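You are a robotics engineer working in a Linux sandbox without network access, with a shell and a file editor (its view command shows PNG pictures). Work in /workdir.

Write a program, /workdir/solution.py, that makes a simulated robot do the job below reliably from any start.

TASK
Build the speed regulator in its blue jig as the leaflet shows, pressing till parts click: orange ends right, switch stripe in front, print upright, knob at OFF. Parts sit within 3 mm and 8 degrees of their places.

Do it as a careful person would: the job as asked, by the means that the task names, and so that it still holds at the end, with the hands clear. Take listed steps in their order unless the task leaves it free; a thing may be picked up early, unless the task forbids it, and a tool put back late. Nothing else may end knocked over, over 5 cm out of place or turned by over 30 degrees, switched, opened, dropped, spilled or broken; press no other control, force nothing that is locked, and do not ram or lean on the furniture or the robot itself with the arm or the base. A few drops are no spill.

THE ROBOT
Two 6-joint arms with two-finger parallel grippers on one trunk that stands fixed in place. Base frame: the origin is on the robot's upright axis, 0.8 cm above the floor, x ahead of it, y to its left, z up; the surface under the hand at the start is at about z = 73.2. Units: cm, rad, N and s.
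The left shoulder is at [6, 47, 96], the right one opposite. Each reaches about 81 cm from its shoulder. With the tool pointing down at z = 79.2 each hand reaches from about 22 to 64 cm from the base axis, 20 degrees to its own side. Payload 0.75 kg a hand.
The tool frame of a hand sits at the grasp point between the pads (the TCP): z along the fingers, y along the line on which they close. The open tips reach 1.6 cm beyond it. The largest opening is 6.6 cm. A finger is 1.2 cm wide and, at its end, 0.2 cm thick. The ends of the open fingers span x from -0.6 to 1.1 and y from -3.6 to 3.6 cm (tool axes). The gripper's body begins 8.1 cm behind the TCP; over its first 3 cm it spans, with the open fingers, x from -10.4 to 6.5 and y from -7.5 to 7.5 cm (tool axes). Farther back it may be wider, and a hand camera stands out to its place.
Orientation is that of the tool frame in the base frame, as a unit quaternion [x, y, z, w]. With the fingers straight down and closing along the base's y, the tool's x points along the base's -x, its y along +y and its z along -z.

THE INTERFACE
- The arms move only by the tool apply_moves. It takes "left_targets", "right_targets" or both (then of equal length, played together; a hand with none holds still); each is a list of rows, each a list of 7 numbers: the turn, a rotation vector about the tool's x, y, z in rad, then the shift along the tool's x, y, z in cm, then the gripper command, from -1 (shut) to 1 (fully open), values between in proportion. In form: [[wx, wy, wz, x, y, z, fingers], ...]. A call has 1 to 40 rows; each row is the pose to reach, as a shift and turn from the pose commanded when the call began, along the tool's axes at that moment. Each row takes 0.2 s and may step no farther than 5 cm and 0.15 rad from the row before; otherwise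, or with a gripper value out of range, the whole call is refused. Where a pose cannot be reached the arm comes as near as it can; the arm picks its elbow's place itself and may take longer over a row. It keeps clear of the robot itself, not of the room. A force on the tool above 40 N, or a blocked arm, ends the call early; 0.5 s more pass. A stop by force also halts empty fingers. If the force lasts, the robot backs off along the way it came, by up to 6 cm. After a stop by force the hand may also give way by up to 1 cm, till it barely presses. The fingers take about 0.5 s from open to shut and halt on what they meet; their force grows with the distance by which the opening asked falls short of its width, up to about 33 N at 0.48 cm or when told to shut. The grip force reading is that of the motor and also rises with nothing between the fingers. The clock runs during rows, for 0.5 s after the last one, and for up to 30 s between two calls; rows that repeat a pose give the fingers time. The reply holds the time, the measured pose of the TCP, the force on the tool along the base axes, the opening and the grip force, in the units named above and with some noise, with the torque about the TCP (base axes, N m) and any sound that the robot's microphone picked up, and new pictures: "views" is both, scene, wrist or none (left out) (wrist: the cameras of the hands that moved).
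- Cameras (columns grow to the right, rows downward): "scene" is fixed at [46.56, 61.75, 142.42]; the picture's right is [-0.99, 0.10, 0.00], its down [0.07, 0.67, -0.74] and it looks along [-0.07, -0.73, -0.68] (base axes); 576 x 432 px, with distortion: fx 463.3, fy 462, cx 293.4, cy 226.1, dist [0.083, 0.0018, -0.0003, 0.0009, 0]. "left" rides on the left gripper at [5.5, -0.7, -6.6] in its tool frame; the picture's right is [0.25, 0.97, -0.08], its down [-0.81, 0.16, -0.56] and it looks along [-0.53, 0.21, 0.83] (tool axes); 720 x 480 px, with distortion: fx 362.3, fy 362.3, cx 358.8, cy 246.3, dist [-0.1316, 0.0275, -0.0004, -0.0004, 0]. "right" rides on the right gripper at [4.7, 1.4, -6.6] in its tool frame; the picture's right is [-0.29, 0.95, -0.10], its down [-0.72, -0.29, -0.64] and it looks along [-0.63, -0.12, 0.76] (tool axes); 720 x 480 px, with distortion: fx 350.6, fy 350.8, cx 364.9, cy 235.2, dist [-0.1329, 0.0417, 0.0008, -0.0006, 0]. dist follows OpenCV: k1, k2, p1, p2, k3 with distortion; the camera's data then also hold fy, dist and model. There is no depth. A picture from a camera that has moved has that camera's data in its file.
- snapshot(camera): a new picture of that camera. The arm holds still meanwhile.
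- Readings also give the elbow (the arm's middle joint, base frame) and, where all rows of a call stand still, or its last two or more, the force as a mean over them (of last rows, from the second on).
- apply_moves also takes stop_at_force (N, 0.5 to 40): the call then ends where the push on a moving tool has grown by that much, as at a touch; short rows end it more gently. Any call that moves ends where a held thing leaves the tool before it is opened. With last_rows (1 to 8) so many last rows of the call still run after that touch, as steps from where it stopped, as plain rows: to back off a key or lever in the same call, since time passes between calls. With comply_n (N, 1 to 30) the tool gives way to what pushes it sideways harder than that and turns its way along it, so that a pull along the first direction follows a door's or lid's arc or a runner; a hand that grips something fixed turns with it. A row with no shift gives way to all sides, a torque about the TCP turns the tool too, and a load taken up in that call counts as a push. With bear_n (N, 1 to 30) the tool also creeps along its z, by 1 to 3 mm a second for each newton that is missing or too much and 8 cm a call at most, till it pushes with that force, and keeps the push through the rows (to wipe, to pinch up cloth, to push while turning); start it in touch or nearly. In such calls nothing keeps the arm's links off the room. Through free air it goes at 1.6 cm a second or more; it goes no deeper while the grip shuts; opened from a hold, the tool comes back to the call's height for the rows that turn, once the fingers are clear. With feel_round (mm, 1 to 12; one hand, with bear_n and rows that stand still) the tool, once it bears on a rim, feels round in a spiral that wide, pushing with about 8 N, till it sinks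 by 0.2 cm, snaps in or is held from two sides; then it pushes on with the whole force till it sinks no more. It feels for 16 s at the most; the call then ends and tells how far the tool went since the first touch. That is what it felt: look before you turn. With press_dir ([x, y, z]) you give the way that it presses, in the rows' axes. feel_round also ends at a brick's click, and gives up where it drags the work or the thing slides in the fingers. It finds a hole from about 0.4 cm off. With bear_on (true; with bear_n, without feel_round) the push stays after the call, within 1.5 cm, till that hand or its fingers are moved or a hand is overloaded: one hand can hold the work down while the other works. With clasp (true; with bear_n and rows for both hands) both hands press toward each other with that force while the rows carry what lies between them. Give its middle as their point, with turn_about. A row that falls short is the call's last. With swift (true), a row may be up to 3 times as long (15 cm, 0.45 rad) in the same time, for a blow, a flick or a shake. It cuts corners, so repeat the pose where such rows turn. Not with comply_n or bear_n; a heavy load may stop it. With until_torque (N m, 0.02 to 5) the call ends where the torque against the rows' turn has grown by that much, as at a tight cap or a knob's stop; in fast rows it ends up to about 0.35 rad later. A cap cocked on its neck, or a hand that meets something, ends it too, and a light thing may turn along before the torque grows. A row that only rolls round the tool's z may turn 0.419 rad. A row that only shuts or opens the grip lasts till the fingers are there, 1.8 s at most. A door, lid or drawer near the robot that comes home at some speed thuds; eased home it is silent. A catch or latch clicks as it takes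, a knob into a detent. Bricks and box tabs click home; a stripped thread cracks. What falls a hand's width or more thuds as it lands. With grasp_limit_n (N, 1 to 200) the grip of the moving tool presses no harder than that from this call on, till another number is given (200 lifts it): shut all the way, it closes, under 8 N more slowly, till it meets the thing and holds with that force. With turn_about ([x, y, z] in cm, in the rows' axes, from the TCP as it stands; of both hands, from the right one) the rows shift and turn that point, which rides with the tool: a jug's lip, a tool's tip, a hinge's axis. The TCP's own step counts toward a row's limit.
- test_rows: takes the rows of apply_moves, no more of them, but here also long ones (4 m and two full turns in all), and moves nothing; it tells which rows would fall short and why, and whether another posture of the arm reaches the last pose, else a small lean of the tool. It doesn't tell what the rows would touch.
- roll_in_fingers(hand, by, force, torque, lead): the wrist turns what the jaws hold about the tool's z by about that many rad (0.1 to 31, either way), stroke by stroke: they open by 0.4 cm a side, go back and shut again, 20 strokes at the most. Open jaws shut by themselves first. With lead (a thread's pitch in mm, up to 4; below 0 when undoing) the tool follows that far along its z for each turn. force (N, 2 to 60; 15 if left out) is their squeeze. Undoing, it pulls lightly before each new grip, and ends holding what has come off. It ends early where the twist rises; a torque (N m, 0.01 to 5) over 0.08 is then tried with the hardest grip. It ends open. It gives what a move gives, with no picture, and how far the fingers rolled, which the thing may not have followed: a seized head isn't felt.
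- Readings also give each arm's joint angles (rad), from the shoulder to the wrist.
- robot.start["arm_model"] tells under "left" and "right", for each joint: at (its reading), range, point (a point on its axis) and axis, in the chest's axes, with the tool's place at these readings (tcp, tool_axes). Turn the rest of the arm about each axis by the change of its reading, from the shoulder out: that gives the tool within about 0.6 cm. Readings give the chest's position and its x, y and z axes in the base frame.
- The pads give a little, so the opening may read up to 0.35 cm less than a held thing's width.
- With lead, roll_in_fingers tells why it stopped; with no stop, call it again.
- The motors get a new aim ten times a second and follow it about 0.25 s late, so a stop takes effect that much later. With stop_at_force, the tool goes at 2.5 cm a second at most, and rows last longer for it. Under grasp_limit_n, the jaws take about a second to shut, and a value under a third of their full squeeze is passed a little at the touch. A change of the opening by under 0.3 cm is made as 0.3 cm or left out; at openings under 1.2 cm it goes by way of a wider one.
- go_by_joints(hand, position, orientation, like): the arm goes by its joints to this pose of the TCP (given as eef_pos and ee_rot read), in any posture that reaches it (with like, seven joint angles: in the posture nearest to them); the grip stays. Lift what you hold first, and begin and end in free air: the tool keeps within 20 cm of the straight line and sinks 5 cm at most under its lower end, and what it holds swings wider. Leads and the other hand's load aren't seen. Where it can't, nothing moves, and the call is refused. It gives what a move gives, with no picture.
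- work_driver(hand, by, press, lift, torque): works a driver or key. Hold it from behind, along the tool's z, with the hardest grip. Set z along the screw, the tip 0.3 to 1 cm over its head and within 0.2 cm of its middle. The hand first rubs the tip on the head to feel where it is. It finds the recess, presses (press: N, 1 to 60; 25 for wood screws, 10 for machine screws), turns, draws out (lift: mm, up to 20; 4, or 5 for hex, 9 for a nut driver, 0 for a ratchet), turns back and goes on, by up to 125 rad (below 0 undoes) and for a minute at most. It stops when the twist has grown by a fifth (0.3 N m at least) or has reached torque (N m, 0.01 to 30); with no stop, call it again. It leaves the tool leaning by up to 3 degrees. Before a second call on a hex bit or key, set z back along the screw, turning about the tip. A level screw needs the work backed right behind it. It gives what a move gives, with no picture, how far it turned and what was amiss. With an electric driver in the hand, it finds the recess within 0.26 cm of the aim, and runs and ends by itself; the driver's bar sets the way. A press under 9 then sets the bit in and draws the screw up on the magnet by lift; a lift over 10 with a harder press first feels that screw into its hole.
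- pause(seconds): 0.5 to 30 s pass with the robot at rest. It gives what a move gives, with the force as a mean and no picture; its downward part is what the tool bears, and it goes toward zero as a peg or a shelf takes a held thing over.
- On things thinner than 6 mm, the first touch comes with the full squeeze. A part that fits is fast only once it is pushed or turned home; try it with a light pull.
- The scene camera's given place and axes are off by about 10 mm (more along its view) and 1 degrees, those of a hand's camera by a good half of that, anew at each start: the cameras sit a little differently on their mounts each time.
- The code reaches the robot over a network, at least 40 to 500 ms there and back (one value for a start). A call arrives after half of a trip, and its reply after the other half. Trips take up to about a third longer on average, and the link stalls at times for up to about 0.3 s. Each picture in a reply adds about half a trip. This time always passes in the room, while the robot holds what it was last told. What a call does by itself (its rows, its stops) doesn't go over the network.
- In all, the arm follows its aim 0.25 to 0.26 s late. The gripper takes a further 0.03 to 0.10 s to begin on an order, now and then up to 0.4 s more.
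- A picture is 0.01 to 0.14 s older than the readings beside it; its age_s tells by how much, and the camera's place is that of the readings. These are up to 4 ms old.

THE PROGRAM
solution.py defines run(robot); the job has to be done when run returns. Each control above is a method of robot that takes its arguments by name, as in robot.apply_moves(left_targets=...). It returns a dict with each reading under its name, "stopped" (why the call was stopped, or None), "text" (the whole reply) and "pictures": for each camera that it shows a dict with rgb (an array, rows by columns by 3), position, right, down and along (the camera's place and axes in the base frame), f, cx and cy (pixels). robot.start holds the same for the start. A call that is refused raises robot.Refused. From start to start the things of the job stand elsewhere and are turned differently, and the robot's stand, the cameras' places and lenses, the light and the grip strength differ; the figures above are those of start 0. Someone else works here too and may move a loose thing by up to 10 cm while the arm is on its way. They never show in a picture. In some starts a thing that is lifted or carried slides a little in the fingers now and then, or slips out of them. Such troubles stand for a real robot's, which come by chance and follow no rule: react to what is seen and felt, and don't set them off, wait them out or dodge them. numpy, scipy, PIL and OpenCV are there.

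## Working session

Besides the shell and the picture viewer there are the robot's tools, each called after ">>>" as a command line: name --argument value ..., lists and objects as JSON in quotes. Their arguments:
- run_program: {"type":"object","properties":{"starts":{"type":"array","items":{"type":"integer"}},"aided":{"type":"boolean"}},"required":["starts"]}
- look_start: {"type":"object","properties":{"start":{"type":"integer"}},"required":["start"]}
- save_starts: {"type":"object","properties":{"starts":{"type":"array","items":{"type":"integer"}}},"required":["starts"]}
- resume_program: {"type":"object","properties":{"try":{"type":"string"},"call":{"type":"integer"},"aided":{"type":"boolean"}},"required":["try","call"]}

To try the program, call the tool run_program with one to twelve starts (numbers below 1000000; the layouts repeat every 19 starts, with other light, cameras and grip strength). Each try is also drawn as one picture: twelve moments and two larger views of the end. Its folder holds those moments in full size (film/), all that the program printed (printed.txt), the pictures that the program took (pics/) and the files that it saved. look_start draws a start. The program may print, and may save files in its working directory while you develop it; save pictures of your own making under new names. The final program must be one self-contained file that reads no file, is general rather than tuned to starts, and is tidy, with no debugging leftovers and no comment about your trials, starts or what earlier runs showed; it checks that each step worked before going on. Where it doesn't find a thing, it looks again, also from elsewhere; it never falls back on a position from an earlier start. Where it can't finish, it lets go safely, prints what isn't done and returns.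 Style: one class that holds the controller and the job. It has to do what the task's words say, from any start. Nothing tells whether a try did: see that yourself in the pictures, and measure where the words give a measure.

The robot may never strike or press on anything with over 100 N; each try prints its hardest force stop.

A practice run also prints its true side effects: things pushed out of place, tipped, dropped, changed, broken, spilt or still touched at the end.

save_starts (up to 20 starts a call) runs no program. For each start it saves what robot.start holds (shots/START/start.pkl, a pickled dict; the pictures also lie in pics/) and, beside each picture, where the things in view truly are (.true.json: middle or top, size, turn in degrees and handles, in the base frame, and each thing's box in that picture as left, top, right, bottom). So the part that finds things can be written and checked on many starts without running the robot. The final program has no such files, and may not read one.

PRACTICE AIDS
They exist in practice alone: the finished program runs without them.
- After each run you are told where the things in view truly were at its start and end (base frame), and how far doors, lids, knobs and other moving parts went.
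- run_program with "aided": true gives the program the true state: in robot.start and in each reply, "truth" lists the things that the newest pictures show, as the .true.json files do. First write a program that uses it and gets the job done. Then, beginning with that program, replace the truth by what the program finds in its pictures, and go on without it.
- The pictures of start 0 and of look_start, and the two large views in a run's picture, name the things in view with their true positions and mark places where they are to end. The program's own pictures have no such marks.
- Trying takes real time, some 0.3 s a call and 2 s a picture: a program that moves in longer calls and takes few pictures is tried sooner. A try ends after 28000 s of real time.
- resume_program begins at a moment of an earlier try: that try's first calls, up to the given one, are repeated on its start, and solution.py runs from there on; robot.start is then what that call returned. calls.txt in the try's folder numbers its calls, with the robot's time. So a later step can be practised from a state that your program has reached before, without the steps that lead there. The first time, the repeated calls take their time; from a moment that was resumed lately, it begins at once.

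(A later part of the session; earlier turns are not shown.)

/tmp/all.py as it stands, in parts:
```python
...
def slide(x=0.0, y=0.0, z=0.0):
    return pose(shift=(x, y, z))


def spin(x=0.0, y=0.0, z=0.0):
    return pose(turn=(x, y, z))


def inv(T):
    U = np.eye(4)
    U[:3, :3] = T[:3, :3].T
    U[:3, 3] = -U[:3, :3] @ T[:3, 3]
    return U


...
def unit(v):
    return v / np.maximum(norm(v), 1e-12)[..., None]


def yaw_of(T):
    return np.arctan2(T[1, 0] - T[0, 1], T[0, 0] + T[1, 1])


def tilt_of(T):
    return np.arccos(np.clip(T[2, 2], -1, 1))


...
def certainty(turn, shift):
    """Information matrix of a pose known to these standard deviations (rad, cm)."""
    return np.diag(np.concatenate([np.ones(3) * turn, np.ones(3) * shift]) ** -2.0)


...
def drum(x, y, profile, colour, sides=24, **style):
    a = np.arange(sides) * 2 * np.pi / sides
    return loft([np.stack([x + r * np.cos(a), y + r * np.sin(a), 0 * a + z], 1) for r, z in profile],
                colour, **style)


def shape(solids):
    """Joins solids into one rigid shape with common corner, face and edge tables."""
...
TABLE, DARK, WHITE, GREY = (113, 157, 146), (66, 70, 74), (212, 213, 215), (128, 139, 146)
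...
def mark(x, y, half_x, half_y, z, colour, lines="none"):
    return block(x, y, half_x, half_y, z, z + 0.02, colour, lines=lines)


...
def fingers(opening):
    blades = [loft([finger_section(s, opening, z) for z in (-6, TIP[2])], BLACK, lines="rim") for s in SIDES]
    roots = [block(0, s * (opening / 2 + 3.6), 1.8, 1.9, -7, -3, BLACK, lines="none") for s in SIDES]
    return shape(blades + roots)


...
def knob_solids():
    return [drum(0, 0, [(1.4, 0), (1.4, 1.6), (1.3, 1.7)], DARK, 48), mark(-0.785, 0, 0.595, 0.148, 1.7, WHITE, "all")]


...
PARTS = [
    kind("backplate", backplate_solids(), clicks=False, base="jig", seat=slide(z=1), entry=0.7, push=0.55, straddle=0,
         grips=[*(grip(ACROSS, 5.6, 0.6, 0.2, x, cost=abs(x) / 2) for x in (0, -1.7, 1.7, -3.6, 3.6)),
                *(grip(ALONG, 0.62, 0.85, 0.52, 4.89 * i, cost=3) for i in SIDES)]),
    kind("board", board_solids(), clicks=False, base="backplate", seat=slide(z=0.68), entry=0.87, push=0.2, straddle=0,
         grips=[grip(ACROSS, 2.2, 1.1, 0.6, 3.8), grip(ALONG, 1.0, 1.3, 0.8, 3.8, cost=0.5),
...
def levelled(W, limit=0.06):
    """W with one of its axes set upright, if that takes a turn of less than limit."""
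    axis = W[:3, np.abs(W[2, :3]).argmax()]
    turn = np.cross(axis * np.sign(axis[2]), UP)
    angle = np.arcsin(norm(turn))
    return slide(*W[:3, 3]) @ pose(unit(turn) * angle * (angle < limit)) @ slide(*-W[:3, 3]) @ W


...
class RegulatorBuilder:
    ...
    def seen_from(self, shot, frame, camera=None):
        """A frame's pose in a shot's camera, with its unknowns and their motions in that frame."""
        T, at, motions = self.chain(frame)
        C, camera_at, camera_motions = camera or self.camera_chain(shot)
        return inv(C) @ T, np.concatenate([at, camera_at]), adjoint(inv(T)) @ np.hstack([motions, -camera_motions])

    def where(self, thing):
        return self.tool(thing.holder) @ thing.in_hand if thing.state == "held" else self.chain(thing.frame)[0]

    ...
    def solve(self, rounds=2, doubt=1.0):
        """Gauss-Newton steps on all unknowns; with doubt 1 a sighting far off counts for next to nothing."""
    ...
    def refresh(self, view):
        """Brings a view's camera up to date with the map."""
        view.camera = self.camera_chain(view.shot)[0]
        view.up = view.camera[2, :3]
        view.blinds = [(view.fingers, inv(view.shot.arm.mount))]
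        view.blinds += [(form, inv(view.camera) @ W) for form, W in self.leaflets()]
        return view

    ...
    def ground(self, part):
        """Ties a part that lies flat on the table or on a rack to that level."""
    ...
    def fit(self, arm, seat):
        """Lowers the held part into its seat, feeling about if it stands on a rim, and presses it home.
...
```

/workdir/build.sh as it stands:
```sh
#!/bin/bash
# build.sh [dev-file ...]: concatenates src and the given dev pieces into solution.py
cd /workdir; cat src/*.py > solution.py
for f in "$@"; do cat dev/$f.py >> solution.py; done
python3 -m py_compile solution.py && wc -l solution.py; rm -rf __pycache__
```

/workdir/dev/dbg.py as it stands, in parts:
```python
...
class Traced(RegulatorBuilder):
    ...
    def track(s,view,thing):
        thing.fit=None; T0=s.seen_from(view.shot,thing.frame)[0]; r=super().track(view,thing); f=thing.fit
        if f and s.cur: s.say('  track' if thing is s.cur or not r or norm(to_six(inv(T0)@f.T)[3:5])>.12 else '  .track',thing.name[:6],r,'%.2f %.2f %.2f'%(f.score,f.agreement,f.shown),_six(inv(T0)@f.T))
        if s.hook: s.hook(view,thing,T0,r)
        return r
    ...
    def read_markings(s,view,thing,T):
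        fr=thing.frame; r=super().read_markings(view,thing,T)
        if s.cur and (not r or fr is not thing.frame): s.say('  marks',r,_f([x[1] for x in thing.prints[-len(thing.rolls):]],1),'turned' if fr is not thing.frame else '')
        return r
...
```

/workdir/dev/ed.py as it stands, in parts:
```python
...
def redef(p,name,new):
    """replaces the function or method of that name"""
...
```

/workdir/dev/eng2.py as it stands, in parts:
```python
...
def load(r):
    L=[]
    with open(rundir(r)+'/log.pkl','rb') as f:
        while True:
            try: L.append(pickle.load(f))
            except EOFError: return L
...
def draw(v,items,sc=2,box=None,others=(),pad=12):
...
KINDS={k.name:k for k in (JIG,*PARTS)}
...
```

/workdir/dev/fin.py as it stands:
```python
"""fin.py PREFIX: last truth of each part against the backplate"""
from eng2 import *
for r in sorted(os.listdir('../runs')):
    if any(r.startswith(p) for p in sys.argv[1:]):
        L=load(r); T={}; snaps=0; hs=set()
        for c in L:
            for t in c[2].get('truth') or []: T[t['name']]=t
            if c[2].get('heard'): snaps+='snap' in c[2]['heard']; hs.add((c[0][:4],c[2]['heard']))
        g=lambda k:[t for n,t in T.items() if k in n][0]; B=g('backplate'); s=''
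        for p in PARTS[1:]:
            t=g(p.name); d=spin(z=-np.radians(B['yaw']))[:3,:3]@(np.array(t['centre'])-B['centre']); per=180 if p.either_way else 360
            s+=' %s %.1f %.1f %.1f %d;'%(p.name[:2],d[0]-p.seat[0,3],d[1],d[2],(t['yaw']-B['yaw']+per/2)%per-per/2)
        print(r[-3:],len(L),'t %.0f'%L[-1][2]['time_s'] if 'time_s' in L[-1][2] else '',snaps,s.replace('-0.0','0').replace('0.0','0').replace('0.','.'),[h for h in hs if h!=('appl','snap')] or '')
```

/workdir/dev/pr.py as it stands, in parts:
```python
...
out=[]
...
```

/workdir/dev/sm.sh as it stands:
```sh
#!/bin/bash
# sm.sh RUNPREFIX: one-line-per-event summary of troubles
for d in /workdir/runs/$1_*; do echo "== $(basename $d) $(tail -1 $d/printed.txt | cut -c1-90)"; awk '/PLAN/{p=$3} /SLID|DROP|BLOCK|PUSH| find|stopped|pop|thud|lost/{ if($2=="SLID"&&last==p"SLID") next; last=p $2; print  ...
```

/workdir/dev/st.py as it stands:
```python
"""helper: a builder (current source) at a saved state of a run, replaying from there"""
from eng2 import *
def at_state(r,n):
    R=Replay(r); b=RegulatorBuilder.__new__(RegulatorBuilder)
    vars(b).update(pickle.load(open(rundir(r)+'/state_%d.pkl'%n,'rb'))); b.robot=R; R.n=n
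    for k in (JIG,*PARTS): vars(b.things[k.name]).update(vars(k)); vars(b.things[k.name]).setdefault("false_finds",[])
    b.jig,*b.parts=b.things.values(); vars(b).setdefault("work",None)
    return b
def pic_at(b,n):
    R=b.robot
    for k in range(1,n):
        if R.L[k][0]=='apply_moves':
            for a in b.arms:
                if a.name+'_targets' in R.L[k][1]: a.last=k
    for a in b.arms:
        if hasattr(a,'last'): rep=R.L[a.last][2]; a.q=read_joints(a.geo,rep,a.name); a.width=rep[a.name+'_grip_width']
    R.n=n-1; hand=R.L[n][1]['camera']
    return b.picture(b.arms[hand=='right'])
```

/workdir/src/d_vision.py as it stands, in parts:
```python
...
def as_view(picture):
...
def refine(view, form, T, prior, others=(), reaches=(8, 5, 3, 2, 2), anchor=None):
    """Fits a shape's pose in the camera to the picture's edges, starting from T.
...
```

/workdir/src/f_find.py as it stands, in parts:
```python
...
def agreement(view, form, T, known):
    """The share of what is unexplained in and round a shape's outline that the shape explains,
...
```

```bash
cd /workdir; dev/sm.sh 028 8; echo; grep -n -A200 'PLAN knob' runs/028_start303/trace.txt | grep -v '\.track' | cut -c1-170 | head -80
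```

```text
== 028_start300 real 673 cpu 67 clicks 6
yellow: 117   SLID 0.51 [-.6 -18.7 .7][.22 .02 -.14] -> [-.3 -18.3 .5][.22 .02 -.13]
blue: 210   SLID 0.34 [.6 2.5 .2][-.04 .02 -.47] -> [.5 2.2 -.0][-.08 .02 -.40]
== 028_start301 real 686 cpu 63 clicks 6
: 22  find knob False 0.38 
board: 53  find board True 0.51 at[62.53 12.41 1.82] up[-.13 .00 .99] z[-.05 -.12] yaw -109
board: 55  find board False 0.51 
board: 57  find board False 0.52 
red: 145   SLID 0.65 [.2 -24.5 .2][.42 -.01 -.16] -> [.1 -24.3 .1][.44 -.00 -.08]
cover: 273  find knob False 0.43 
== 028_start302 real 713 cpu 63 clicks 6
red: 173  find red ca False 0.00 
red: 175  find red ca True 0.78 at[35.37 -5.74 .86] up[-.00 -.00 1.00] z[-.00 .00] yaw 81
red: 177  find red ca False 0.79 
== 028_start303 real 911 cpu 86 clicks 6
board: 94    !! stopped in row 9 (left hand): the held thing left the tool; the commanded pose is now the measured one {} w 0.0
board: 96   DROPPED board
board: 98  find board True 0.49 at[32.07 -8.53 .95] up[-.00 .00 1.00] z[.00 -.00] yaw -10
board: 100  find board False 0.52 
board: 110    !! stopped in row 4 (left hand): the held thing left the tool; the commanded pose is now the measured one {} w 0.0
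board: 112   DROPPED board
board: 114  find board True 0.50 at[32.17 -8.60 .95] up[-.00 .00 1.00] z[.00 -.00] yaw -10
board: 116  find board False 0.52 
== 028_start304 real 675 cpu 60 clicks 6
board: 78  find board True 0.43 at[47.76 -20.15 .95] up[.00 -.00 1.00] z[.00 -.00] yaw -118
board: 80  find board False 0.41 
blue: 215   descend x6 BLOCKED [.28 .24 .43]
== 028_start305 real 687 cpu 68 clicks 6
backplate: 27  find backpl True 0.62 at[39.95 29.46 .78] up[.00 -.00 1.00] z[.00 .00] yaw -93
backplate: 29  find backpl False 0.75 
yellow: 100    !! None {'heard': 'pop'} w 1.89
yellow: 104 PUSH yellow capacitor left lean 5
red: 158   SLID 0.60 [.1 .2 .1][.01 -.00 -.28] -> [-.1 .3 .1][-.10 -.02 -.05]
blue: 228 PUSH blue capacitor left lean -0
== 028_start306 real 592 cpu 57 clicks 6
blue: 150  find blue c True 0.76 at[57.43 -11.22 .31] up[-.01 -.02 1.00] z[-.02 .00] yaw 116
blue: 152  find blue c True 0.74 at[57.66 -10.68 .96] up[-.00 -.00 1.00] z[-.00 .00] yaw 116
== 028_start307 real 716 cpu 65 clicks 6
yellow: 95   SLID 0.53 [-.1 1.1 .5][-.01 .01 -.17] -> [.2 -.0 .1][.07 .02 -.06]
== 028_start308 real 762 cpu 65 clicks 6
== 028_start309 real 562 cpu 53 clicks 6
== 028_start310 real 680 cpu 60 clicks 6
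== 028_start311 real 746 cpu 65 clicks 6

390:437 PLAN knob at[59.19 -24.51 .86] up[-.00 .00 1.00] z[-.00 -.00] yaw -112 right cost 4.1 w 2.8 lean -0 stop [33 -2] up[-.00 .00 1.00]
391-440   track knob True 0.89 0.84 1.00 [.7 .5 -.7][-.04 .03 -.05]
392-442   track knob True 0.88 0.86 1.00 [.7 .6 -.9][-.03 .02 -.06]
393-444   descend x2  [.02 -.02 .19]
394-445     nudge tipz 0.47 [-.02 .01 -.57] F [3 -0 1] w 4.22
395-446     grip tipz 0.46  F [-4 -2 3] w 2.66
396-447   load 0.79 [.7 .7 -.9][-.02 .02 -.04] -> [.4 .4 -.9][-.00 .01 .00]
397-450   load
399-451   descend x1  [.17 .09 .11]
400-452   load
402-453     nudge z 0.49 [.00 .02 -.42] F [0 1 1] w 2.66
403-454     nudge z 0.22 [-.03 -.04 -.27] F [2 0 1] w 2.66
404-455     nudge z 0.03 [.00 .02 -.19] F [0 -0 5] w 2.66
405-457     grip z 0.04  F [2 1 -1] w 4.14
406:458 PLAN knob at[33.55 -2.41 .86] up[-.00 -.00 1.00] z[.00 .00] yaw -90 left cost 1.7 w 2.8 lean -8 seat
408-461   track cover None 0.87 0.88 0.20 [-.1 .5 .4][-.03 -.05 .07]
409-461   track knob True 0.93 0.83 1.00 [-3.6 1.7 6.6][.10 .14 -.28]
411-463   track knob True 0.85 0.85 1.00 [.1 .3 -4.4][.01 .07 -.13]
412-465   descend x2  [-.00 .08 .07]
413-466     nudge tipz 0.47 [-.09 -.04 -.45] F [1 -1 2] w 4.18
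414-467     grip tipz 0.43  F [-1 0 4] w 2.7
415-468   load 0.80 [.4 .1 -1.8][.06 .10 -.06] -> [.3 -.0 -1.9][.03 .04 .02]
416-471   load
418-471   track backpl None 0.94 0.45 0.05 [.0 .0 -.0][.08 .04 -.02]
420-479   descend x8  [-.20 .04 -.19]
421-480   load
425-484   descend x4  [.03 -.01 -.19]
426-485   load
428-485   track backpl None 0.92 0.51 0.05 [.1 .0 .1][.05 -.01 -.03]
430-486     nudge [.1 -.0 -.1][.07 .05 1.23] [.02 -.06 -.13] F [-1 0 1] w 2.66
431-487   load
432-491   load
436-496   descend x5  [.08 -.00 -.10]
437-497   load
439-497   track backpl None 0.91 0.51 0.05 [.1 -.0 .0][.03 .00 -.02]
441-498     nudge [-.2 -.0 -.1][-.01 -.05 .92] [-.13 .02 -.52] F [2 -1 -0] w 2.66
442-499     nudge [-.2 -.1 -.2][-.02 -.08 .62] [-.03 .00 -.30] F [2 1 1] w 2.66
443-500     nudge [-.1 -.1 -.2][.03 -.09 .28] [-.00 -.05 -.34] F [-0 1 2] w 2.66
444-501     nudge [.0 -.3 -.1][.08 -.02 .11] [.07 -.05 -.18] F [1 -1 4] w 2.66
445-502   load
446-505   press False 15/-.07 12/-.06 16/-.08 [.1 -.3 -.2][.10 -.03 .03] [-4 4 15]
447-506    !! None {'heard': 'snap'} w 2.66
448-506   press True 19/-.11 [.1 -.3 -.2][.09 -.02 -.08] [3 -1 18]
449-508     grip [.1 -.4 -.3][.15 -.10 -.02]  F [0 -0 -1] w 3.76
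451-511   track backpl None 0.96 0.44 0.05 [.1 -.0 -.0][.00 .01 .00]
453-511   track knob True 0.88 0.86 1.00 [.8 -.3 3.9][-.02 .13 -.19]
454-511  CHECK knob None True [.8 -.7 2.6][.07 .02 -.11]
```

View /workdir/runs/028_start303/film.png

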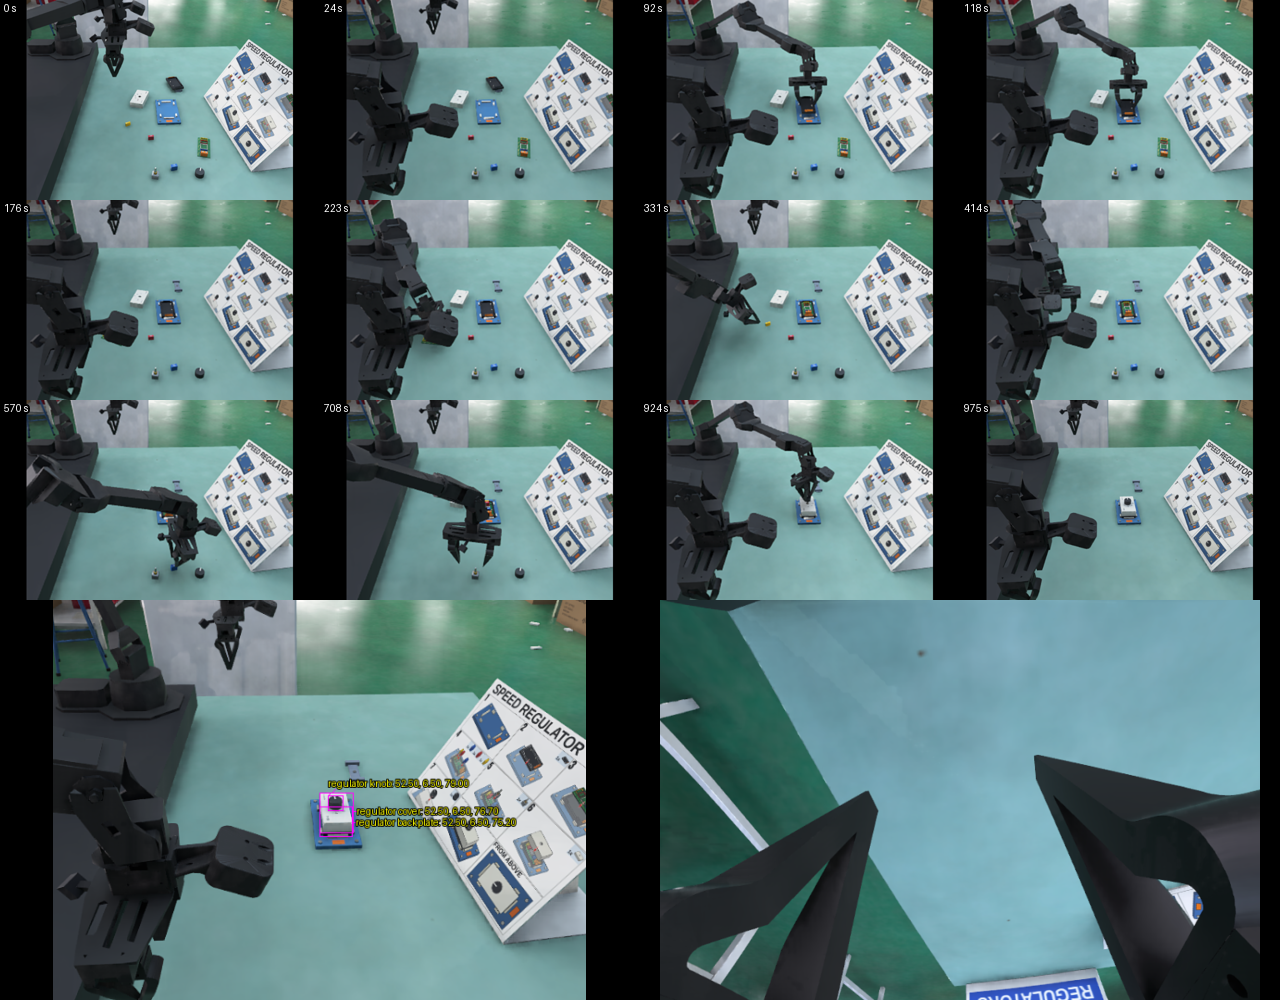

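```bash
cd /workdir/dev; export OMP_NUM_THREADS=1 OPENBLAS_NUM_THREADS=1; cat pz.py sv.py; ls; grep -h 'CHECK knob' ../runs/02[4-8]*/trace.txt | awk '{print $6,$7,$8}' | sed 's/\].*//' | awk '{printf "%s ", $3}'
```

```text
"""pz.py RUN call... : zoomed central crops -> /tmp/m.png"""
import sys,glob,cv2,pickle,numpy as np
d=sorted(glob.glob('/workdir/runs/'+(sys.argv[1] if '_' in sys.argv[1] else '*_start'+sys.argv[1])))[-1]
ims=[]; want=[int(c) for c in sys.argv[2:]]
with open(d+'/log.pkl','rb') as f:
    for n in range(max(want)+1):
        r=pickle.load(f)[2]
        if n in want:
            for h,c in r['pictures'].items():
                im=cv2.resize(cv2.imdecode(c['rgb'],1)[90:370,220:500,::-1],(400,400),interpolation=cv2.INTER_CUBIC); im=(255*(im/255)**.8).astype('uint8'); cv2.putText(im,'%d %s'%(n,h),(5,18),0,.6,(0,255,255),2); ims.append(im)
while len(ims)%3: ims.append(0*ims[0])
cv2.imwrite('/tmp/m.png',np.vstack([np.hstack(ims[i:i+3]) for i in range(0,len(ims),3)]))
"""sv.py PREFIX...: replays the surveys with the current source; merit of the find / best elsewhere"""
import eng2; from eng2 import *
F=[]; _s=search
def s2(*a):
    r=_s(*a); F.extend(r); return r
eng2.search=s2
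class B(RegulatorBuilder):
    def find(s,t,*a,**k):
        del F[:]; r=super().find(t,*a,**k)
        tr=[np.array(v['centre'][:2]) for n,v in s.robot.truth.items() if t.name in n]
        ok=[f.merit for f in F if tr and norm(f.W[:2,3]-tr[0])<5]; bad=[f.merit for f in F if not tr or norm(f.W[:2,3]-tr[0])>=5]
        s.txt+=' %s %2.0f/%2.0f%s'%(t.name[:2],100*max(ok,default=0),100*max(bad,default=0),'' if r and tr and norm(s.where(t)[:2,3]-tr[0])<3 else '!!'); return r
for r in sorted(os.listdir('../runs')):
    if any(r.startswith(p) for p in sys.argv[1:]):
        b=B(Replay(r,40)); b.txt=r[-9:]
        try: b.survey()
        except End as e: b.txt+=repr(e)
        print(b.txt,flush=True)
base.py
cand.py
cmdd.py
col.py
ctl.py
ctl0.py
dbg.py
desc.py
desc2.py
det.py
drops.py
ed.py
eng.py
eng2.py
expl.py
fin.py
fing.pkl
fing.py
fitm.py
he_005_start1.npy
he_005_start12.npy
he_005_start16.npy
he_005_start2.npy
he_005_start9.npy
jc.py
jigs.json
jigs.py
kin.pkl
kin.py
kinfit.py
lay.py
laytab.py
leaf.py
lg.py
mklay.py
mod.py
mont.py
par.json
pl.py
pm.py
pose_backplate.pkl
pose_blue.pkl
pose_board.pkl
pose_cover.pkl
pose_jig.pkl
pose_knob.pkl
pose_red.pkl
pose_switch.pkl
pose_yellow.pkl
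pr.py
pt.py
pt2.py
pt3.py
pz.py
rec.py
rep.py
sm.sh
st.py
sv.py
t.py
t1.py
t2.py
t3.py
t4.py
t5.py
t6.py
tru.py
x_base.py
x_survey.py
.5 -.3 -1.2 -.4 .1 .3 -.7 -3.4 -.5 2.0 -.6 .6 -.5 3.3 .2 .0 .8 -.2 -2.8 -.2 .4 2.6 .7 -.6 -.5 -.2 -.3 .4 .6 3.6 -.2 -.5 4.3 5.0 6.0 .5 1.0 2.6 2.9 .2 .0 4.9 -.2 .2 -.5 .2 -.4 -.2 -2.2 .1 2.6 .1 .6 -.4 -1.2 -.2 .2 -.4 .8 
```

```bash
cd /workdir/dev; export OMP_NUM_THREADS=1 OPENBLAS_NUM_THREADS=1; python3 pz.py 028_start303 442 447 461 463 468 511; python3 fin.py 024 025 026 027 | awk '{print $1, $(NF-1), $NF}' | tr '\n' ' '; grep -H 'CHECK knob' ../runs/02[4-8]*/trace.txt | sed 's/.*start//; s/.trace.txt:[0-9]* *CHECK knob None//' | tr '\n' ';' | cut -c1-3000
```

```text
200 3.8 1; 201 -1.0 -54; 202 3.7 -2; 203 3.8 -1; 204 3.8 -1; 205 3.8 -1; 206 3.8 2; 207 3.7 -2; 208 3.8 -1; 209 3.8 -1; 210 3.7 2; 211 3.8 0; 212 3.8 2; 213 -1.0 -177; 214 -.9 -8; 215 3.7 -2; 216 3.8 2; 217 3.8 0; 218 3.8 -1; 219 3.8 0; 220 3.8 0; 221 3.7 -4; 222 3.8 0; 223 -.9 43; 224 3.8 -1; 225 3.8 2; 226 -.5 125; 227 3.8 -1; 228 3.8 -1; 229 -1.0 5; 230 3.6 1; 231 3.8 0; 232 -1.0 26; 233 3.8 1; 234 3.7 -1; 235 3.6 4; 236 [('appl', 'pop')] 237 3.8 -1; 238 3.8 2; 239 -1.0 -54; 240 -1.0 1; 241 3.8 -1; 242 3.8 -1; 243 3.8 -2; 244 -.9 22; 245 -1.0 10; 246 3.8 -1; 251 3.7 -2; 200 True [.0 .2 .5][-.03 .06 -.09];202 True [-.3 -.1 -.3][-.09 .00 .00];203 True [-.1 .1 -1.2][-.07 -.01 -.02];204 True [-.3 -.1 -.4][-.05 .02 -.10];205 True [-.6 -.0 .1][-.01 .02 -.12];206 True [.3 .3 .3][-.03 .04 -.08];207 True [-.3 -.3 -.7][-.05 .00 .01];208 True [3.0 1.8 -3.4][.04 .01 -.12];209 True [.3 -.1 -.5][.08 -.01 -.02];210 True [-.3 1.4 2.0][.08 .11 -.13];211 True [.4 -.0 -.6][.00 .06 -.07];212 True [.7 -.2 .6][.01 .09 -.12];215 True [-.6 .3 -.5][-.00 .02 -.04];216 True [-3.3 -2.0 3.3][-.08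 .05 -.16];217 True [-.7 .6 .2][-.11 -.01 -.03];218 True [-.2 .3 .0][-.04 -.03 -.03];219 True [-.1 -.0 .8][-.02 .02 -.09];220 True [-.2 .8 -.2][.04 .04 -.03];221 True [-.4 -.2 -2.8][-.04 -.00 .04];222 True [.4 .7 -.2][-.04 .04 -.02];224 True [-.3 .1 .4][-.04 .05 -.11];225 True [-2.8 -2.7 2.6][-.00 .00 -.12];227 True [-.3 -.0 .7][.10 .02 -.19];228 True [-.2 .3 -.6][-.03 .06 -.02];230 False [.2 .2 -.5][-.04 .06 -.51];230 False [-.4 .5 -.2][-.03 .03 -.45];230 False [-.2 .5 -.3][-.02 .05 -.46];230 False [-.5 .4 .4][.10 -.06 -.55];230 False [-.7 .5 .6][.10 -.06 -.52];231 True [-3.6 1.2 3.6][-.01 -.02 -.13];233 True [.5 -.0 -.2][.05 .07 -.11];234 True [-.1 .7 -.5][-.06 .08 -.03];235 False [-1.6 -3.5 4.3][-.15 -.14 -.55];235 False [-2.0 -4.2 5.0][-.16 -.15 -.51];235 False [.4 -.0 6.0][-.04 .09 -.38];235 False [-.5 -.5 .5][-.22 .02 -.44];235 False [-.4 -.5 1.0][-.20 -.04 -.32];235 False [-1.4 -3.5 2.6][-.06 .01 -.44];235 False [-1.7 -4.3 2.9][-.06 .00 -.44];236 True [-.3 -.5 .2][-.07 .04 -.10];237 True [.2 .2 .0][-.10 -.01 -.06];238 True [-3.6 1.7 4.9][.04 .08 -.14];241 True [-.3 -.1 -.2][-.11 .01 -.03];242 True [-.3 -.1 .2][-.02 .03 -.23];243 True [-.4 .1 -.5][-.04 .07 -.09];246 True [-.5 .1 .2][.09 .01 -.12];251 True [-.5 -.2 -.4][.04 .01 -.09];300 True [-.4 -.1 -.2][-.05 .05 -.05];301 True [.1 .3 -2.2][.05 -.01 -.13];302 True [-.4 -.3 .1][-.06 .04 -.03];303 True [.8 -.7 2.6][.07 .02 -.11];304 True [-.2 .8 .1][-.09 .04 -.07];305 True [.3 .1 .6][.01 .05 -.12];306 True [.3 .1 -.4][.02 .11 -.07];307 True [.5 -.0 -1.2][.03 .08 -.05];308 True [-.2 -.3 -.2][-.04 .08 .06];309 True [.6 .1 .2][.03 .08 -.10];310 True [.1 .4 -.4][.00 .07 .04];311 True [.1 .3 .8][-.04 -.03 -.14];
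```

View /tmp/m.png

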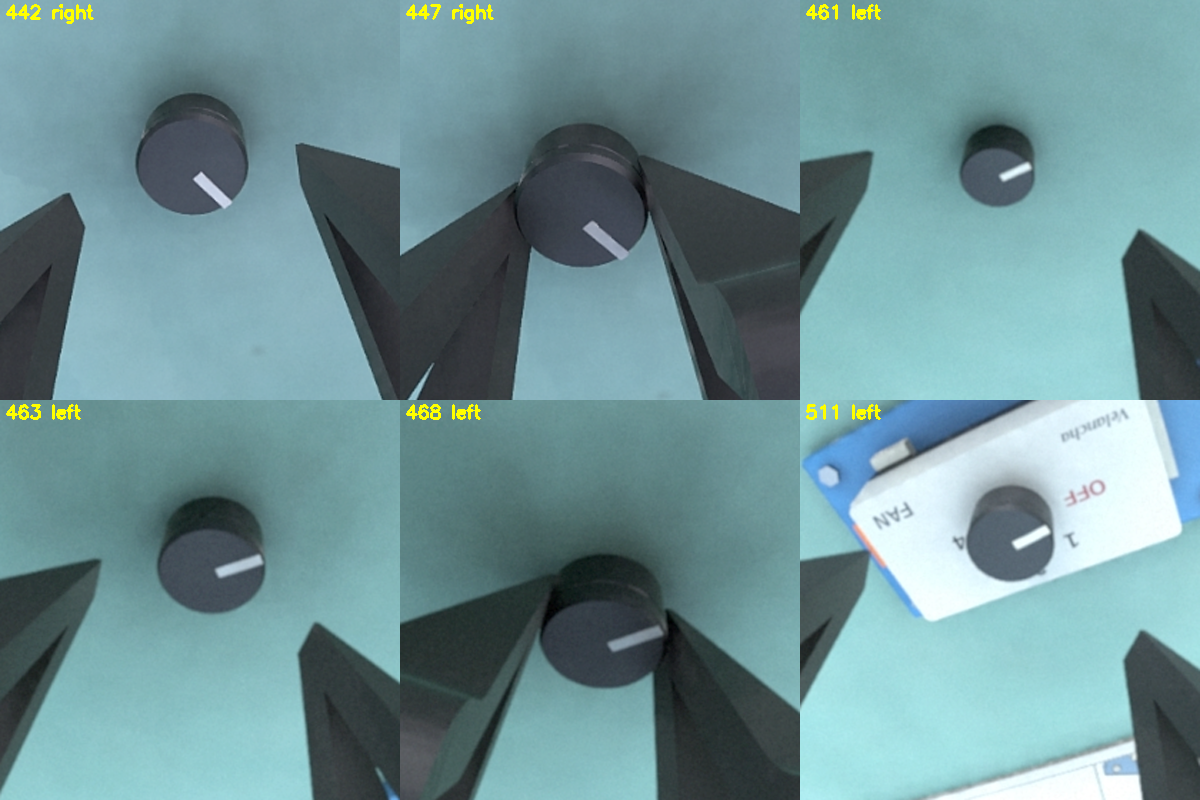

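```bash
cd /workdir/dev; export OMP_NUM_THREADS=1 OPENBLAS_NUM_THREADS=1; cat > t1.py <<'EOF'
from st import *
b=at_state('028_start303',458); kn=b.things['knob']; ims=[]
for n in (461,463):
    v=pic_at(b,n); T0=b.seen_from(v.shot,kn.frame)[0]
    b.track(v,kn); f=kn.fit; b.solve()
    print(n,'fit yaw',np.degrees(yaw_of(v.camera@f.T)),'map',np.degrees(yaw_of(b.where(kn))),'sd',np.degrees(np.sqrt(np.diag(np.linalg.inv(f.info))))[:3])
    ims.append(draw(v,[(kn.form,f.T)],400))
    for a in (-.15,-.08,0,.08,.15):
        g=refine(v,kn.form,f.T@spin(z=a),certainty(np.array([.02,.02,1]),.3),v.blinds,(5,3,2,2,2))
        print('   ',a,np.degrees(yaw_of(v.camera@g.T)),np.degrees(tilt_of(v.camera@g.T)),g.score)
    ims.append(draw(v,[(kn.form,g.T)],400))
    b.read_markings(v,kn,f.T); b.ground(kn); print('  map',np.degrees(yaw_of(b.where(kn))))
cv2.imwrite('/tmp/m.png',np.hstack([cv2.resize(i,(360,400)) for i in ims])[...,::-1])
EOF
python3 t1.py
```

```text
461 fit yaw -83.18531493678479 map -85.75757213192779 sd [0.489 0.584 1.077]
    -0.15 -82.70028331943195 4.076340266605997 0.9281022085834673
    -0.08 -82.73911206780883 4.123155738693318 0.9148906574857497
    0 -82.63800819766305 4.160059624178507 0.9214277350698885
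    0.08 -82.71914506266083 4.0803756819014145 0.922778765386852
    0.15 -82.78792308596559 4.039372499825503 0.932401065956586
  map -84.09672930486587
463 fit yaw -88.46521908787274 map -87.45084520668419 sd [0.614 0.417 0.791]
    -0.15 -83.27018823314037 4.003264548073901 0.8715529281972989
    -0.08 -83.26997635018772 3.996173293939416 0.8686045152839968
    0 -83.0763182806727 4.030946199382366 0.8713375575267824
    0.08 -83.37028306492198 3.9959368497823786 0.8687232717687637
    0.15 -83.34569150598257 4.004176497142632 0.8659174820230819
  map -87.45084520668419
```

View /tmp/m.png

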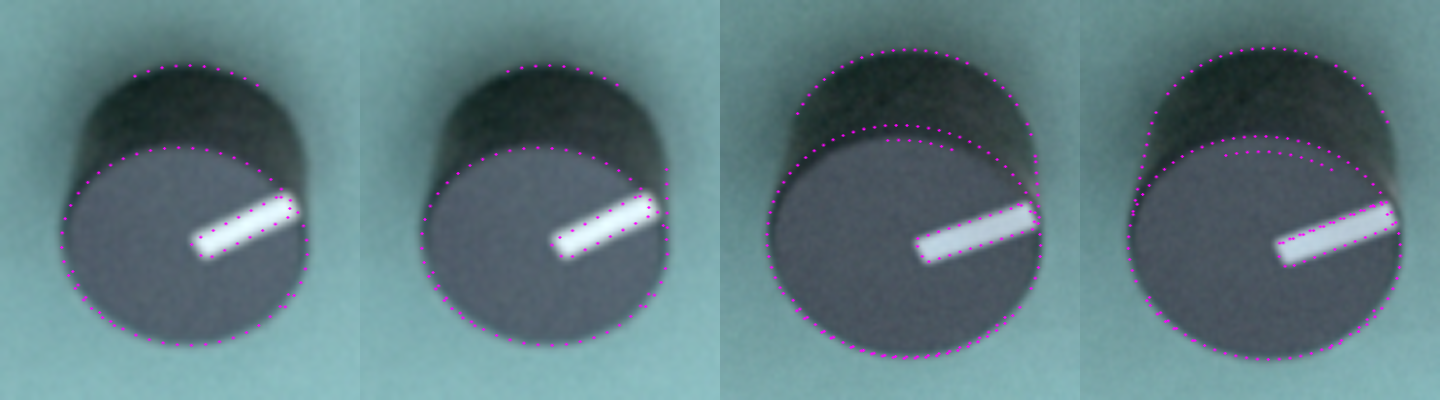

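```bash
cd /workdir/dev; export OMP_NUM_THREADS=1 OPENBLAS_NUM_THREADS=1; cat > t2.py <<'EOF'
"""collects close pictures of a loose part (first two snapshots after its PLAN)"""
from st import *
import re
name=sys.argv[1]; out=[]
for r in sorted(os.listdir('../runs')):
    if not r.startswith(tuple(sys.argv[2:])): continue
    ns=[int(l.split()[0]) for l in open('../runs/%s/trace.txt'%r) if re.match(r'\d+ PLAN %s .*1\.00\] z'%name,l)][:2]
    for n in ns:
        b=at_state(r,n); p=b.things[name]; L=b.robot.L
        snaps=[k for k in range(n,min(n+8,len(L))) if L[k][0]=='snapshot' and k>n][:2]
        for k in snaps:
            v=pic_at(b,k); ok=b.track(v,p)
            if not ok: break
            b.solve(); b.refresh(v)
            tr=[t for t in L[k][2].get('truth') or [] if name in t['name']]
            out.append(dict(run=r,n=k,pic=L[k][2]['pictures'][v.shot.arm.name],camera=v.camera,blinds=[(v.shot.arm.width,v.blinds[0][1])],T=p.fit.T,yaw=tr[0]['yaw'] if tr else None))
pickle.dump(out,open('/tmp/close_%s.pkl'%name,'wb')); print(len(out))
EOF
time python3 t2.py knob 02
cat > t3.py <<'EOF'
from eng2 import *
D=pickle.load(open('/tmp/close_knob.pkl','rb'))
pointer=mark(-0.785, 0, 0.595, 0.148, 1.7, WHITE, "all")
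M={'old':knob_solids(),
 'cap':[drum(0,0,[(1.4,0),(1.4,1.6),(1.3,1.7)],(50,53,54),48,lines='rim'),drum(0,0,[(1.3,1.69),(1.3,1.702)],DARK,48),pointer],
 'cap2':[drum(0,0,[(1.4,0),(1.4,1.6),(1.3,1.7)],(57,60,62),48,lines='rim'),drum(0,0,[(1.3,1.69),(1.3,1.702)],(70,74,80),48),pointer],
 'rim':[drum(0,0,[(1.4,0),(1.4,1.6),(1.3,1.7)],DARK,48,lines='rim'),pointer]}
res={k:[] for k in M}; M={k:shape(s) for k,s in M.items()}
for d in D:
    v=as_view(dict(d['pic'],rgb=cv2.imdecode(d['pic']['rgb'],1))); v.camera=d['camera']; v.up=v.camera[2,:3]; v.blinds=[(fingers(w),T) for w,T in d['blinds']]
    T=inv(v.camera)@levelled(v.camera@d['T']@slide(z=1),.3)@slide(z=-1)
    for k,form in M.items():
        f=refine(v,form,T,certainty(np.array([.1,.1,.3]),.3),v.blinds,(5,3,2,2)); W=v.camera@f.T
        res[k].append((np.degrees(tilt_of(W)),(np.degrees(yaw_of(W))-d['yaw']+180)%360-180 if d['yaw'] is not None else np.nan,f.score,agreement(v,form,f.T,[])[0]))
for k,r in res.items():
    r=np.abs(r); print(k,'tilt',np.percentile(r[:,0],[50,80,95,100]),'yaw',np.nanpercentile(r[:,1],[50,80,95,100]),'score',np.percentile(r[:,2],[0,10,50]),'agr',np.percentile(r[:,3],[0,10,50]))
EOF
python3 t3.py
```

```text
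116
old tilt [  3.247   4.498   4.828 178.474] yaw [  1.307   5.005  16.599 123.758] score [0.599 0.769 0.881] agr [0.639 0.717 0.82 ]
cap tilt [  0.644   1.304   2.821 179.712] yaw [  0.739   1.275  40.222 124.42 ] score [0.627 0.787 0.859] agr [0.602 0.68  0.798]
cap2 tilt [  0.659   1.363   2.823 179.707] yaw [  0.751   1.259  38.792 124.492] score [0.631 0.793 0.868] agr [0.639 0.72  0.813]
rim tilt [  0.657   1.571   3.43  179.724] yaw [  0.577   1.213  40.011 123.877] score [0.664 0.893 0.96 ] agr [0.65  0.726 0.821]
real	0m40.128s
user	0m37.565s
sys	0m1.537s
```

```bash
cd /workdir/dev; export OMP_NUM_THREADS=1 OPENBLAS_NUM_THREADS=1; cat >> t3.py <<'EOF'
for k in ('cap2','rim'):
    r=np.array(res[k]); print(k,[(D[i]['run'][-3:],D[i]['n'],round(r[i,0],1),round(r[i,1],1)) for i in range(len(D)) if abs(r[i,1])>2.2 or r[i,0]>2.5])
EOF
python3 t3.py | sed 's/np.float64//g' | tail -2; python3 sv.py 027 | awk '{print $1, $(NF-3),$(NF-2),$(NF-1), $NF}' > /tmp/o1.txt &
sleep 5; cp ../src/c_parts.py /tmp/c_parts_old.py; python3 - <<'EOF'
from ed import *
redef('c_parts','knob_solids','''
def knob_solids():
    return [drum(0, 0, [(1.4, 0), (1.4, 1.6), (1.3, 1.7)], (57, 60, 62), 48, lines="rim"),
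            drum(0, 0, [(1.3, 1.69), (1.3, 1.702)], (70, 74, 80), 48), mark(-0.785, 0, 0.595, 0.148, 1.7, WHITE, "all")]
''')
EOF
python3 sv.py 027 | awk '{print $1, $(NF-3),$(NF-2),$(NF-1), $NF}' > /tmp/o2.txt; wait; paste /tmp/o1.txt /tmp/o2.txt
```

```text
cap2 [('213', 594, (2.1), (-124.5)), ('213', 596, (1.7), (-120.8)), ('217', 300, (3.2), (2.5)), ('220', 359, (1.7), (55.3)), ('220', 362, (1.4), (54.0)), ('234', 607, (2.9), (0.8)), ('242', 410, (178.7), (nan)), ('242', 412, (179.7), (nan)), ('251', 377, (179.0), (40.8)), ('251', 379, (179.3), (-27.5)), ('308', 368, (2.8), (nan))]
rim [('213', 594, (1.8), (-123.9)), ('213', 596, (1.0), (-121.2)), ('217', 300, (4.4), (3.0)), ('220', 359, (3.5), (55.8)), ('220', 362, (3.0), (56.9)), ('228', 365, (2.5), (1.9)), ('228', 379, (2.8), (0.8)), ('228', 381, (2.6), (1.4)), ('230', 442, (3.2), (2.8)), ('234', 607, (3.4), (1.1)), ('242', 410, (178.7), (nan)), ('242', 412, (179.7), (nan)), ('251', 377, (179.0), (40.5)), ('251', 379, (179.3), (-37.4)), ('304', 329, (3.0), (nan)), ('308', 368, (3.3), (nan))]
_start236 sw 50/10 kn 57/27	_start236 sw 50/10 kn 55/33
_start237 0 kn 57/ 0	_start237 0 kn 59/ 0
_start238 46/26 kn 55/ 0	_start238 46/26 kn 53/ 0
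_start239 56/13 kn 60/ 0	_start239 56/13 kn 59/ 0
_start240 42/ 8 kn 55/16	_start240 8 kn 53/ 0
_start241 sw 59/13 kn 56/20	_start241 sw 59/13 kn 55/17
_start242 57/ 8 kn 71/26	_start242 57/ 8 kn 60/38
_start243 7 kn 47/ 0	_start243 7 kn 47/ 0
_start244 59/10 kn 59/ 0	_start244 59/10 kn 57/ 0
_start245 sw 49/15 kn 55/33	_start245 sw 49/15 kn 54/16
_start246 sw 62/16 kn 62/24	_start246 sw 62/16 kn 62/20
_start251 8 kn 58/ 0	_start251 8 kn 59/ 0
```

```bash
cd /workdir/dev; export OMP_NUM_THREADS=1 OPENBLAS_NUM_THREADS=1; (for p in switch "yellow capacitor" "red capacitor" "blue capacitor"; do python3 t2.py "$p" 024 027 028; done) & for p in board cover backplate; do python3 t2.py $p 024 027 028; done; wait
cat > t4.py <<'EOF'
from eng2 import *
for name in sys.argv[1:] or [p.name for p in PARTS]:
  D=pickle.load(open('/tmp/close_%s.pkl'%name,'rb')); form=KINDS[name].form; r=[]
  for d in D:
    v=as_view(dict(d['pic'],rgb=cv2.imdecode(d['pic']['rgb'],1))); v.camera=d['camera']; v.up=v.camera[2,:3]; v.blinds=[(fingers(w),T) for w,T in d['blinds']]
    if (v.camera@d['T'])[2,2]<.9: continue
    T=inv(v.camera)@levelled(v.camera@d['T']@slide(z=1),.3)@slide(z=-1)
    f=refine(v,form,T,certainty(np.array([.1,.1,.3]),.3),v.blinds,(5,3,2,2)); W=v.camera@f.T
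    to=unit((v.camera[:3,3]-W[:3,3])*(1,1,0))
    r.append((np.degrees(tilt_of(W)),(np.degrees(yaw_of(W))-d['yaw']+90)%180-90 if d['yaw'] is not None else np.nan,f.score,np.degrees(W[:3,2]@to)))
  r=np.array(r); print(name[:6],len(r),'tilt',np.percentile(r[:,0],[50,80,95,100]),'toward',r[:,3].mean().round(1),'yaw',np.nanpercentile(abs(r[:,1]),[50,80,95,100]),'score',np.percentile(r[:,2],[0,10,50]))
EOF
python3 t4.py
```

```text
75
70
72
66
77
55
63
backpl 55 tilt [0.252 0.418 0.618 1.109] toward -0.1 yaw [0.485 0.715 0.965 1.035] score [0.601 0.686 0.744]
board 75 tilt [0.241 0.524 0.707 0.872] toward 0.0 yaw [0.499 1.015 1.221 1.262] score [0.625 0.672 0.747]
yellow 68 tilt [0.781 2.044 3.989 5.51 ] toward 0.4 yaw [0.453 0.772 1.153 1.633] score [0.679 0.748 0.857]
red ca 77 tilt [1.085 2.005 4.341 6.771] toward 0.1 yaw [0.576 0.934 1.831 2.139] score [0.675 0.78  0.86 ]
blue c 63 tilt [0.93  1.327 1.699 2.005] toward -0.2 yaw [0.498 0.891 1.565 1.861] score [0.701 0.786 0.874]
switch 70 tilt [0.597 0.877 1.22  1.438] toward 0.1 yaw [ 0.341  0.747 49.608 89.953] score [0.607 0.638 0.728]
cover 66 tilt [0.229 0.404 0.766 3.4  ] toward 0.2 yaw [0.267 0.782 1.112 1.355] score [0.774 0.934 0.952]
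knob 112 tilt [0.621 1.168 2.152 3.249] toward 0.8 yaw [ 0.747  1.22   2.466 59.155] score [0.631 0.79  0.861]
```

```bash
cd /workdir; ./build.sh rec dbg; sed -n '/PLAN yellow/,/PLAN red/p' runs/028_start305/trace.txt | grep -v '\.track' | cut -c1-150 | tail -28; sed -n '/PLAN blue/,/PLAN switch/p' runs/028_start305/trace.txt | grep -v '\.track' | cut -c1-150 | tail -24
```

```text
2022 solution.py
81   track yellow True 0.84 0.92 1.00 [-.1 -.1 -.6][-.02 .03 -.08]
83   track yellow True 0.76 0.91 1.00 [-.1 -.2 -.5][.02 .02 -.06]
84   descend x1  [.02 -.09 .25]
85     nudge tipz 0.39 [-.08 .10 -.95] F [-3 3 1] w 3.39
86     grip tipz 0.34  F [-6 6 2] w 1.89
87   load 0.68 [.1 -.4 -.3][.02 .00 -.01] -> [.0 -.2 -.1][.02 .00 .00]
90   load
91   descend x1  [-.04 -.01 -.09]
92   load
93     nudge [-.2 -.0 -.3][.07 .05 .36] [.10 -.06 -.30] F [2 -0 1] w 1.89
94     nudge [-.1 -.1 -.3][.05 .06 .07] [.01 .03 -.29] F [1 -1 4] w 1.89
99    !! None {'heard': 'snap'} w 1.89
99   press True 12/-.04 18/-.06 23/-.08 27/-.10 30/-.12 [-.0 -.2 .1][.06 .11 -.04] [2 -1 30]
100    !! None {'heard': 'pop'} w 1.89
101     grip [.2 -.2 .3][.07 .15 .09]  F [1 0 0] w 2.88
104   track yellow True 0.61 0.78 1.00 [3.1 3.2 .6][-.12 -.03 .31]
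104  CHECK yellow capacitor None False [.9 1.7 .7][-.03 .07 -.02]
104 PUSH yellow capacitor left lean 5
106   track yellow True 0.57 0.76 1.00 [.1 -.4 -.7][.02 -.03 .14]
107     grip tip[-.35 -.35 3.48]  F [6 -4 -1] w 0.0
110   descend x3  [-.04 .05 -.11]
111     nudge tip[-.35 -.34 1.74] [-.00 -.01 -.39] F [-3 2 1] w 0.0
112     nudge tip[-.27 -.23 1.62] [.12 -.06 -.12] F [-3 0 4] w 0.0
114    !! None {'heard': 'snap'} w 0.0
114   press True 8/-.07 16/-.19 tip[-.22 -.15 1.43] [-1 -0 16]
118   track yellow True 0.68 0.81 0.98 [-1.3 -.8 -.5][.01 -.11 .03]
118  CHECK yellow capacitor None True [.6 1.7 .4][-.03 .04 .01]
118 PLAN red capacitor at[59.75 -12.97 .86] up[-.00 -.00 1.00] z[-.00 .00] yaw 110 right cost 4.5 w 0.9 lean 12 stop [28 -2] up[-.00 -.00 1.00]
202     nudge tipz 0.46 [-.12 .17 -.79] F [-3 3 2] w 3.39
203     grip tipz 0.39  F [-1 -0 3] w 1.89
204   load 0.71 [-.0 -.3 -.0][.06 .00 -.01] -> [-.0 -.2 -.0][.05 .00 -.00]
207   load
212   descend x5  [-.07 .02 -.03]
213   load
213   track backpl None 0.44 0.81 0.20 [-.0 -.2 .0][-.01 -.03 .03]
214     nudge [.0 .2 .1][.01 .09 .30] [-.03 -.02 -.42] F [-1 -1 2] w 1.89
215     nudge [-.2 .3 .1][-.04 .03 .07] [.07 -.04 -.23] F [-1 1 4] w 1.89
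223   press False 12/-.04 16/-.07 24/-.08 26/-.09 29/-.10 30/-.11 31/-.11 32/-.10 [-.2 .1 .3][-.02 -.03 -.03] [1 -1 32]
225     grip [-.2 .4 .3][-.08 -.03 .15]  F [2 -1 1] w 2.88
228   track blue c True 0.66 0.79 1.00 [-4.3 -3.7 -1.8][.05 .00 .10]
228  CHECK blue capacitor None False [-3.5 -1.1 -.3][.02 -.06 -.03]
228 PUSH blue capacitor left lean -0
230   track blue c True 0.53 0.74 0.99 [.7 -2.4 -.7][-.03 -.01 -.00]
231     grip tip[-.03 .04 3.94]  F [1 -0 2] w 0.0
233   descend x2  [.05 .03 -.10]
234     nudge tip[-.06 .01 2.21] [-.06 .03 -.29] F [-1 0 2] w 0.0
235     nudge tip[.00 .10 1.98] [.10 -.05 -.23] F [2 -1 6] w 0.0
238    !! None {'heard': 'snap'} w 0.0
238   press True 12/-.02 15/-.11 23/-.20 tip[-.02 .11 1.77] [-5 2 22]
242   track blue c True 0.59 0.77 0.97 [1.3 -.8 -.2][-.04 .05 -.14]
242  CHECK blue capacitor None True [-3.1 -3.0 -.2][.07 -.08 .01]
242 PLAN switch at[56.03 -16.41 2.00] up[.00 .00 1.00] z[-.00 .00] yaw -31 right cost 4.2 w 2.0 lean -0 stop [31 0] up[.00 .00 1.00]
```

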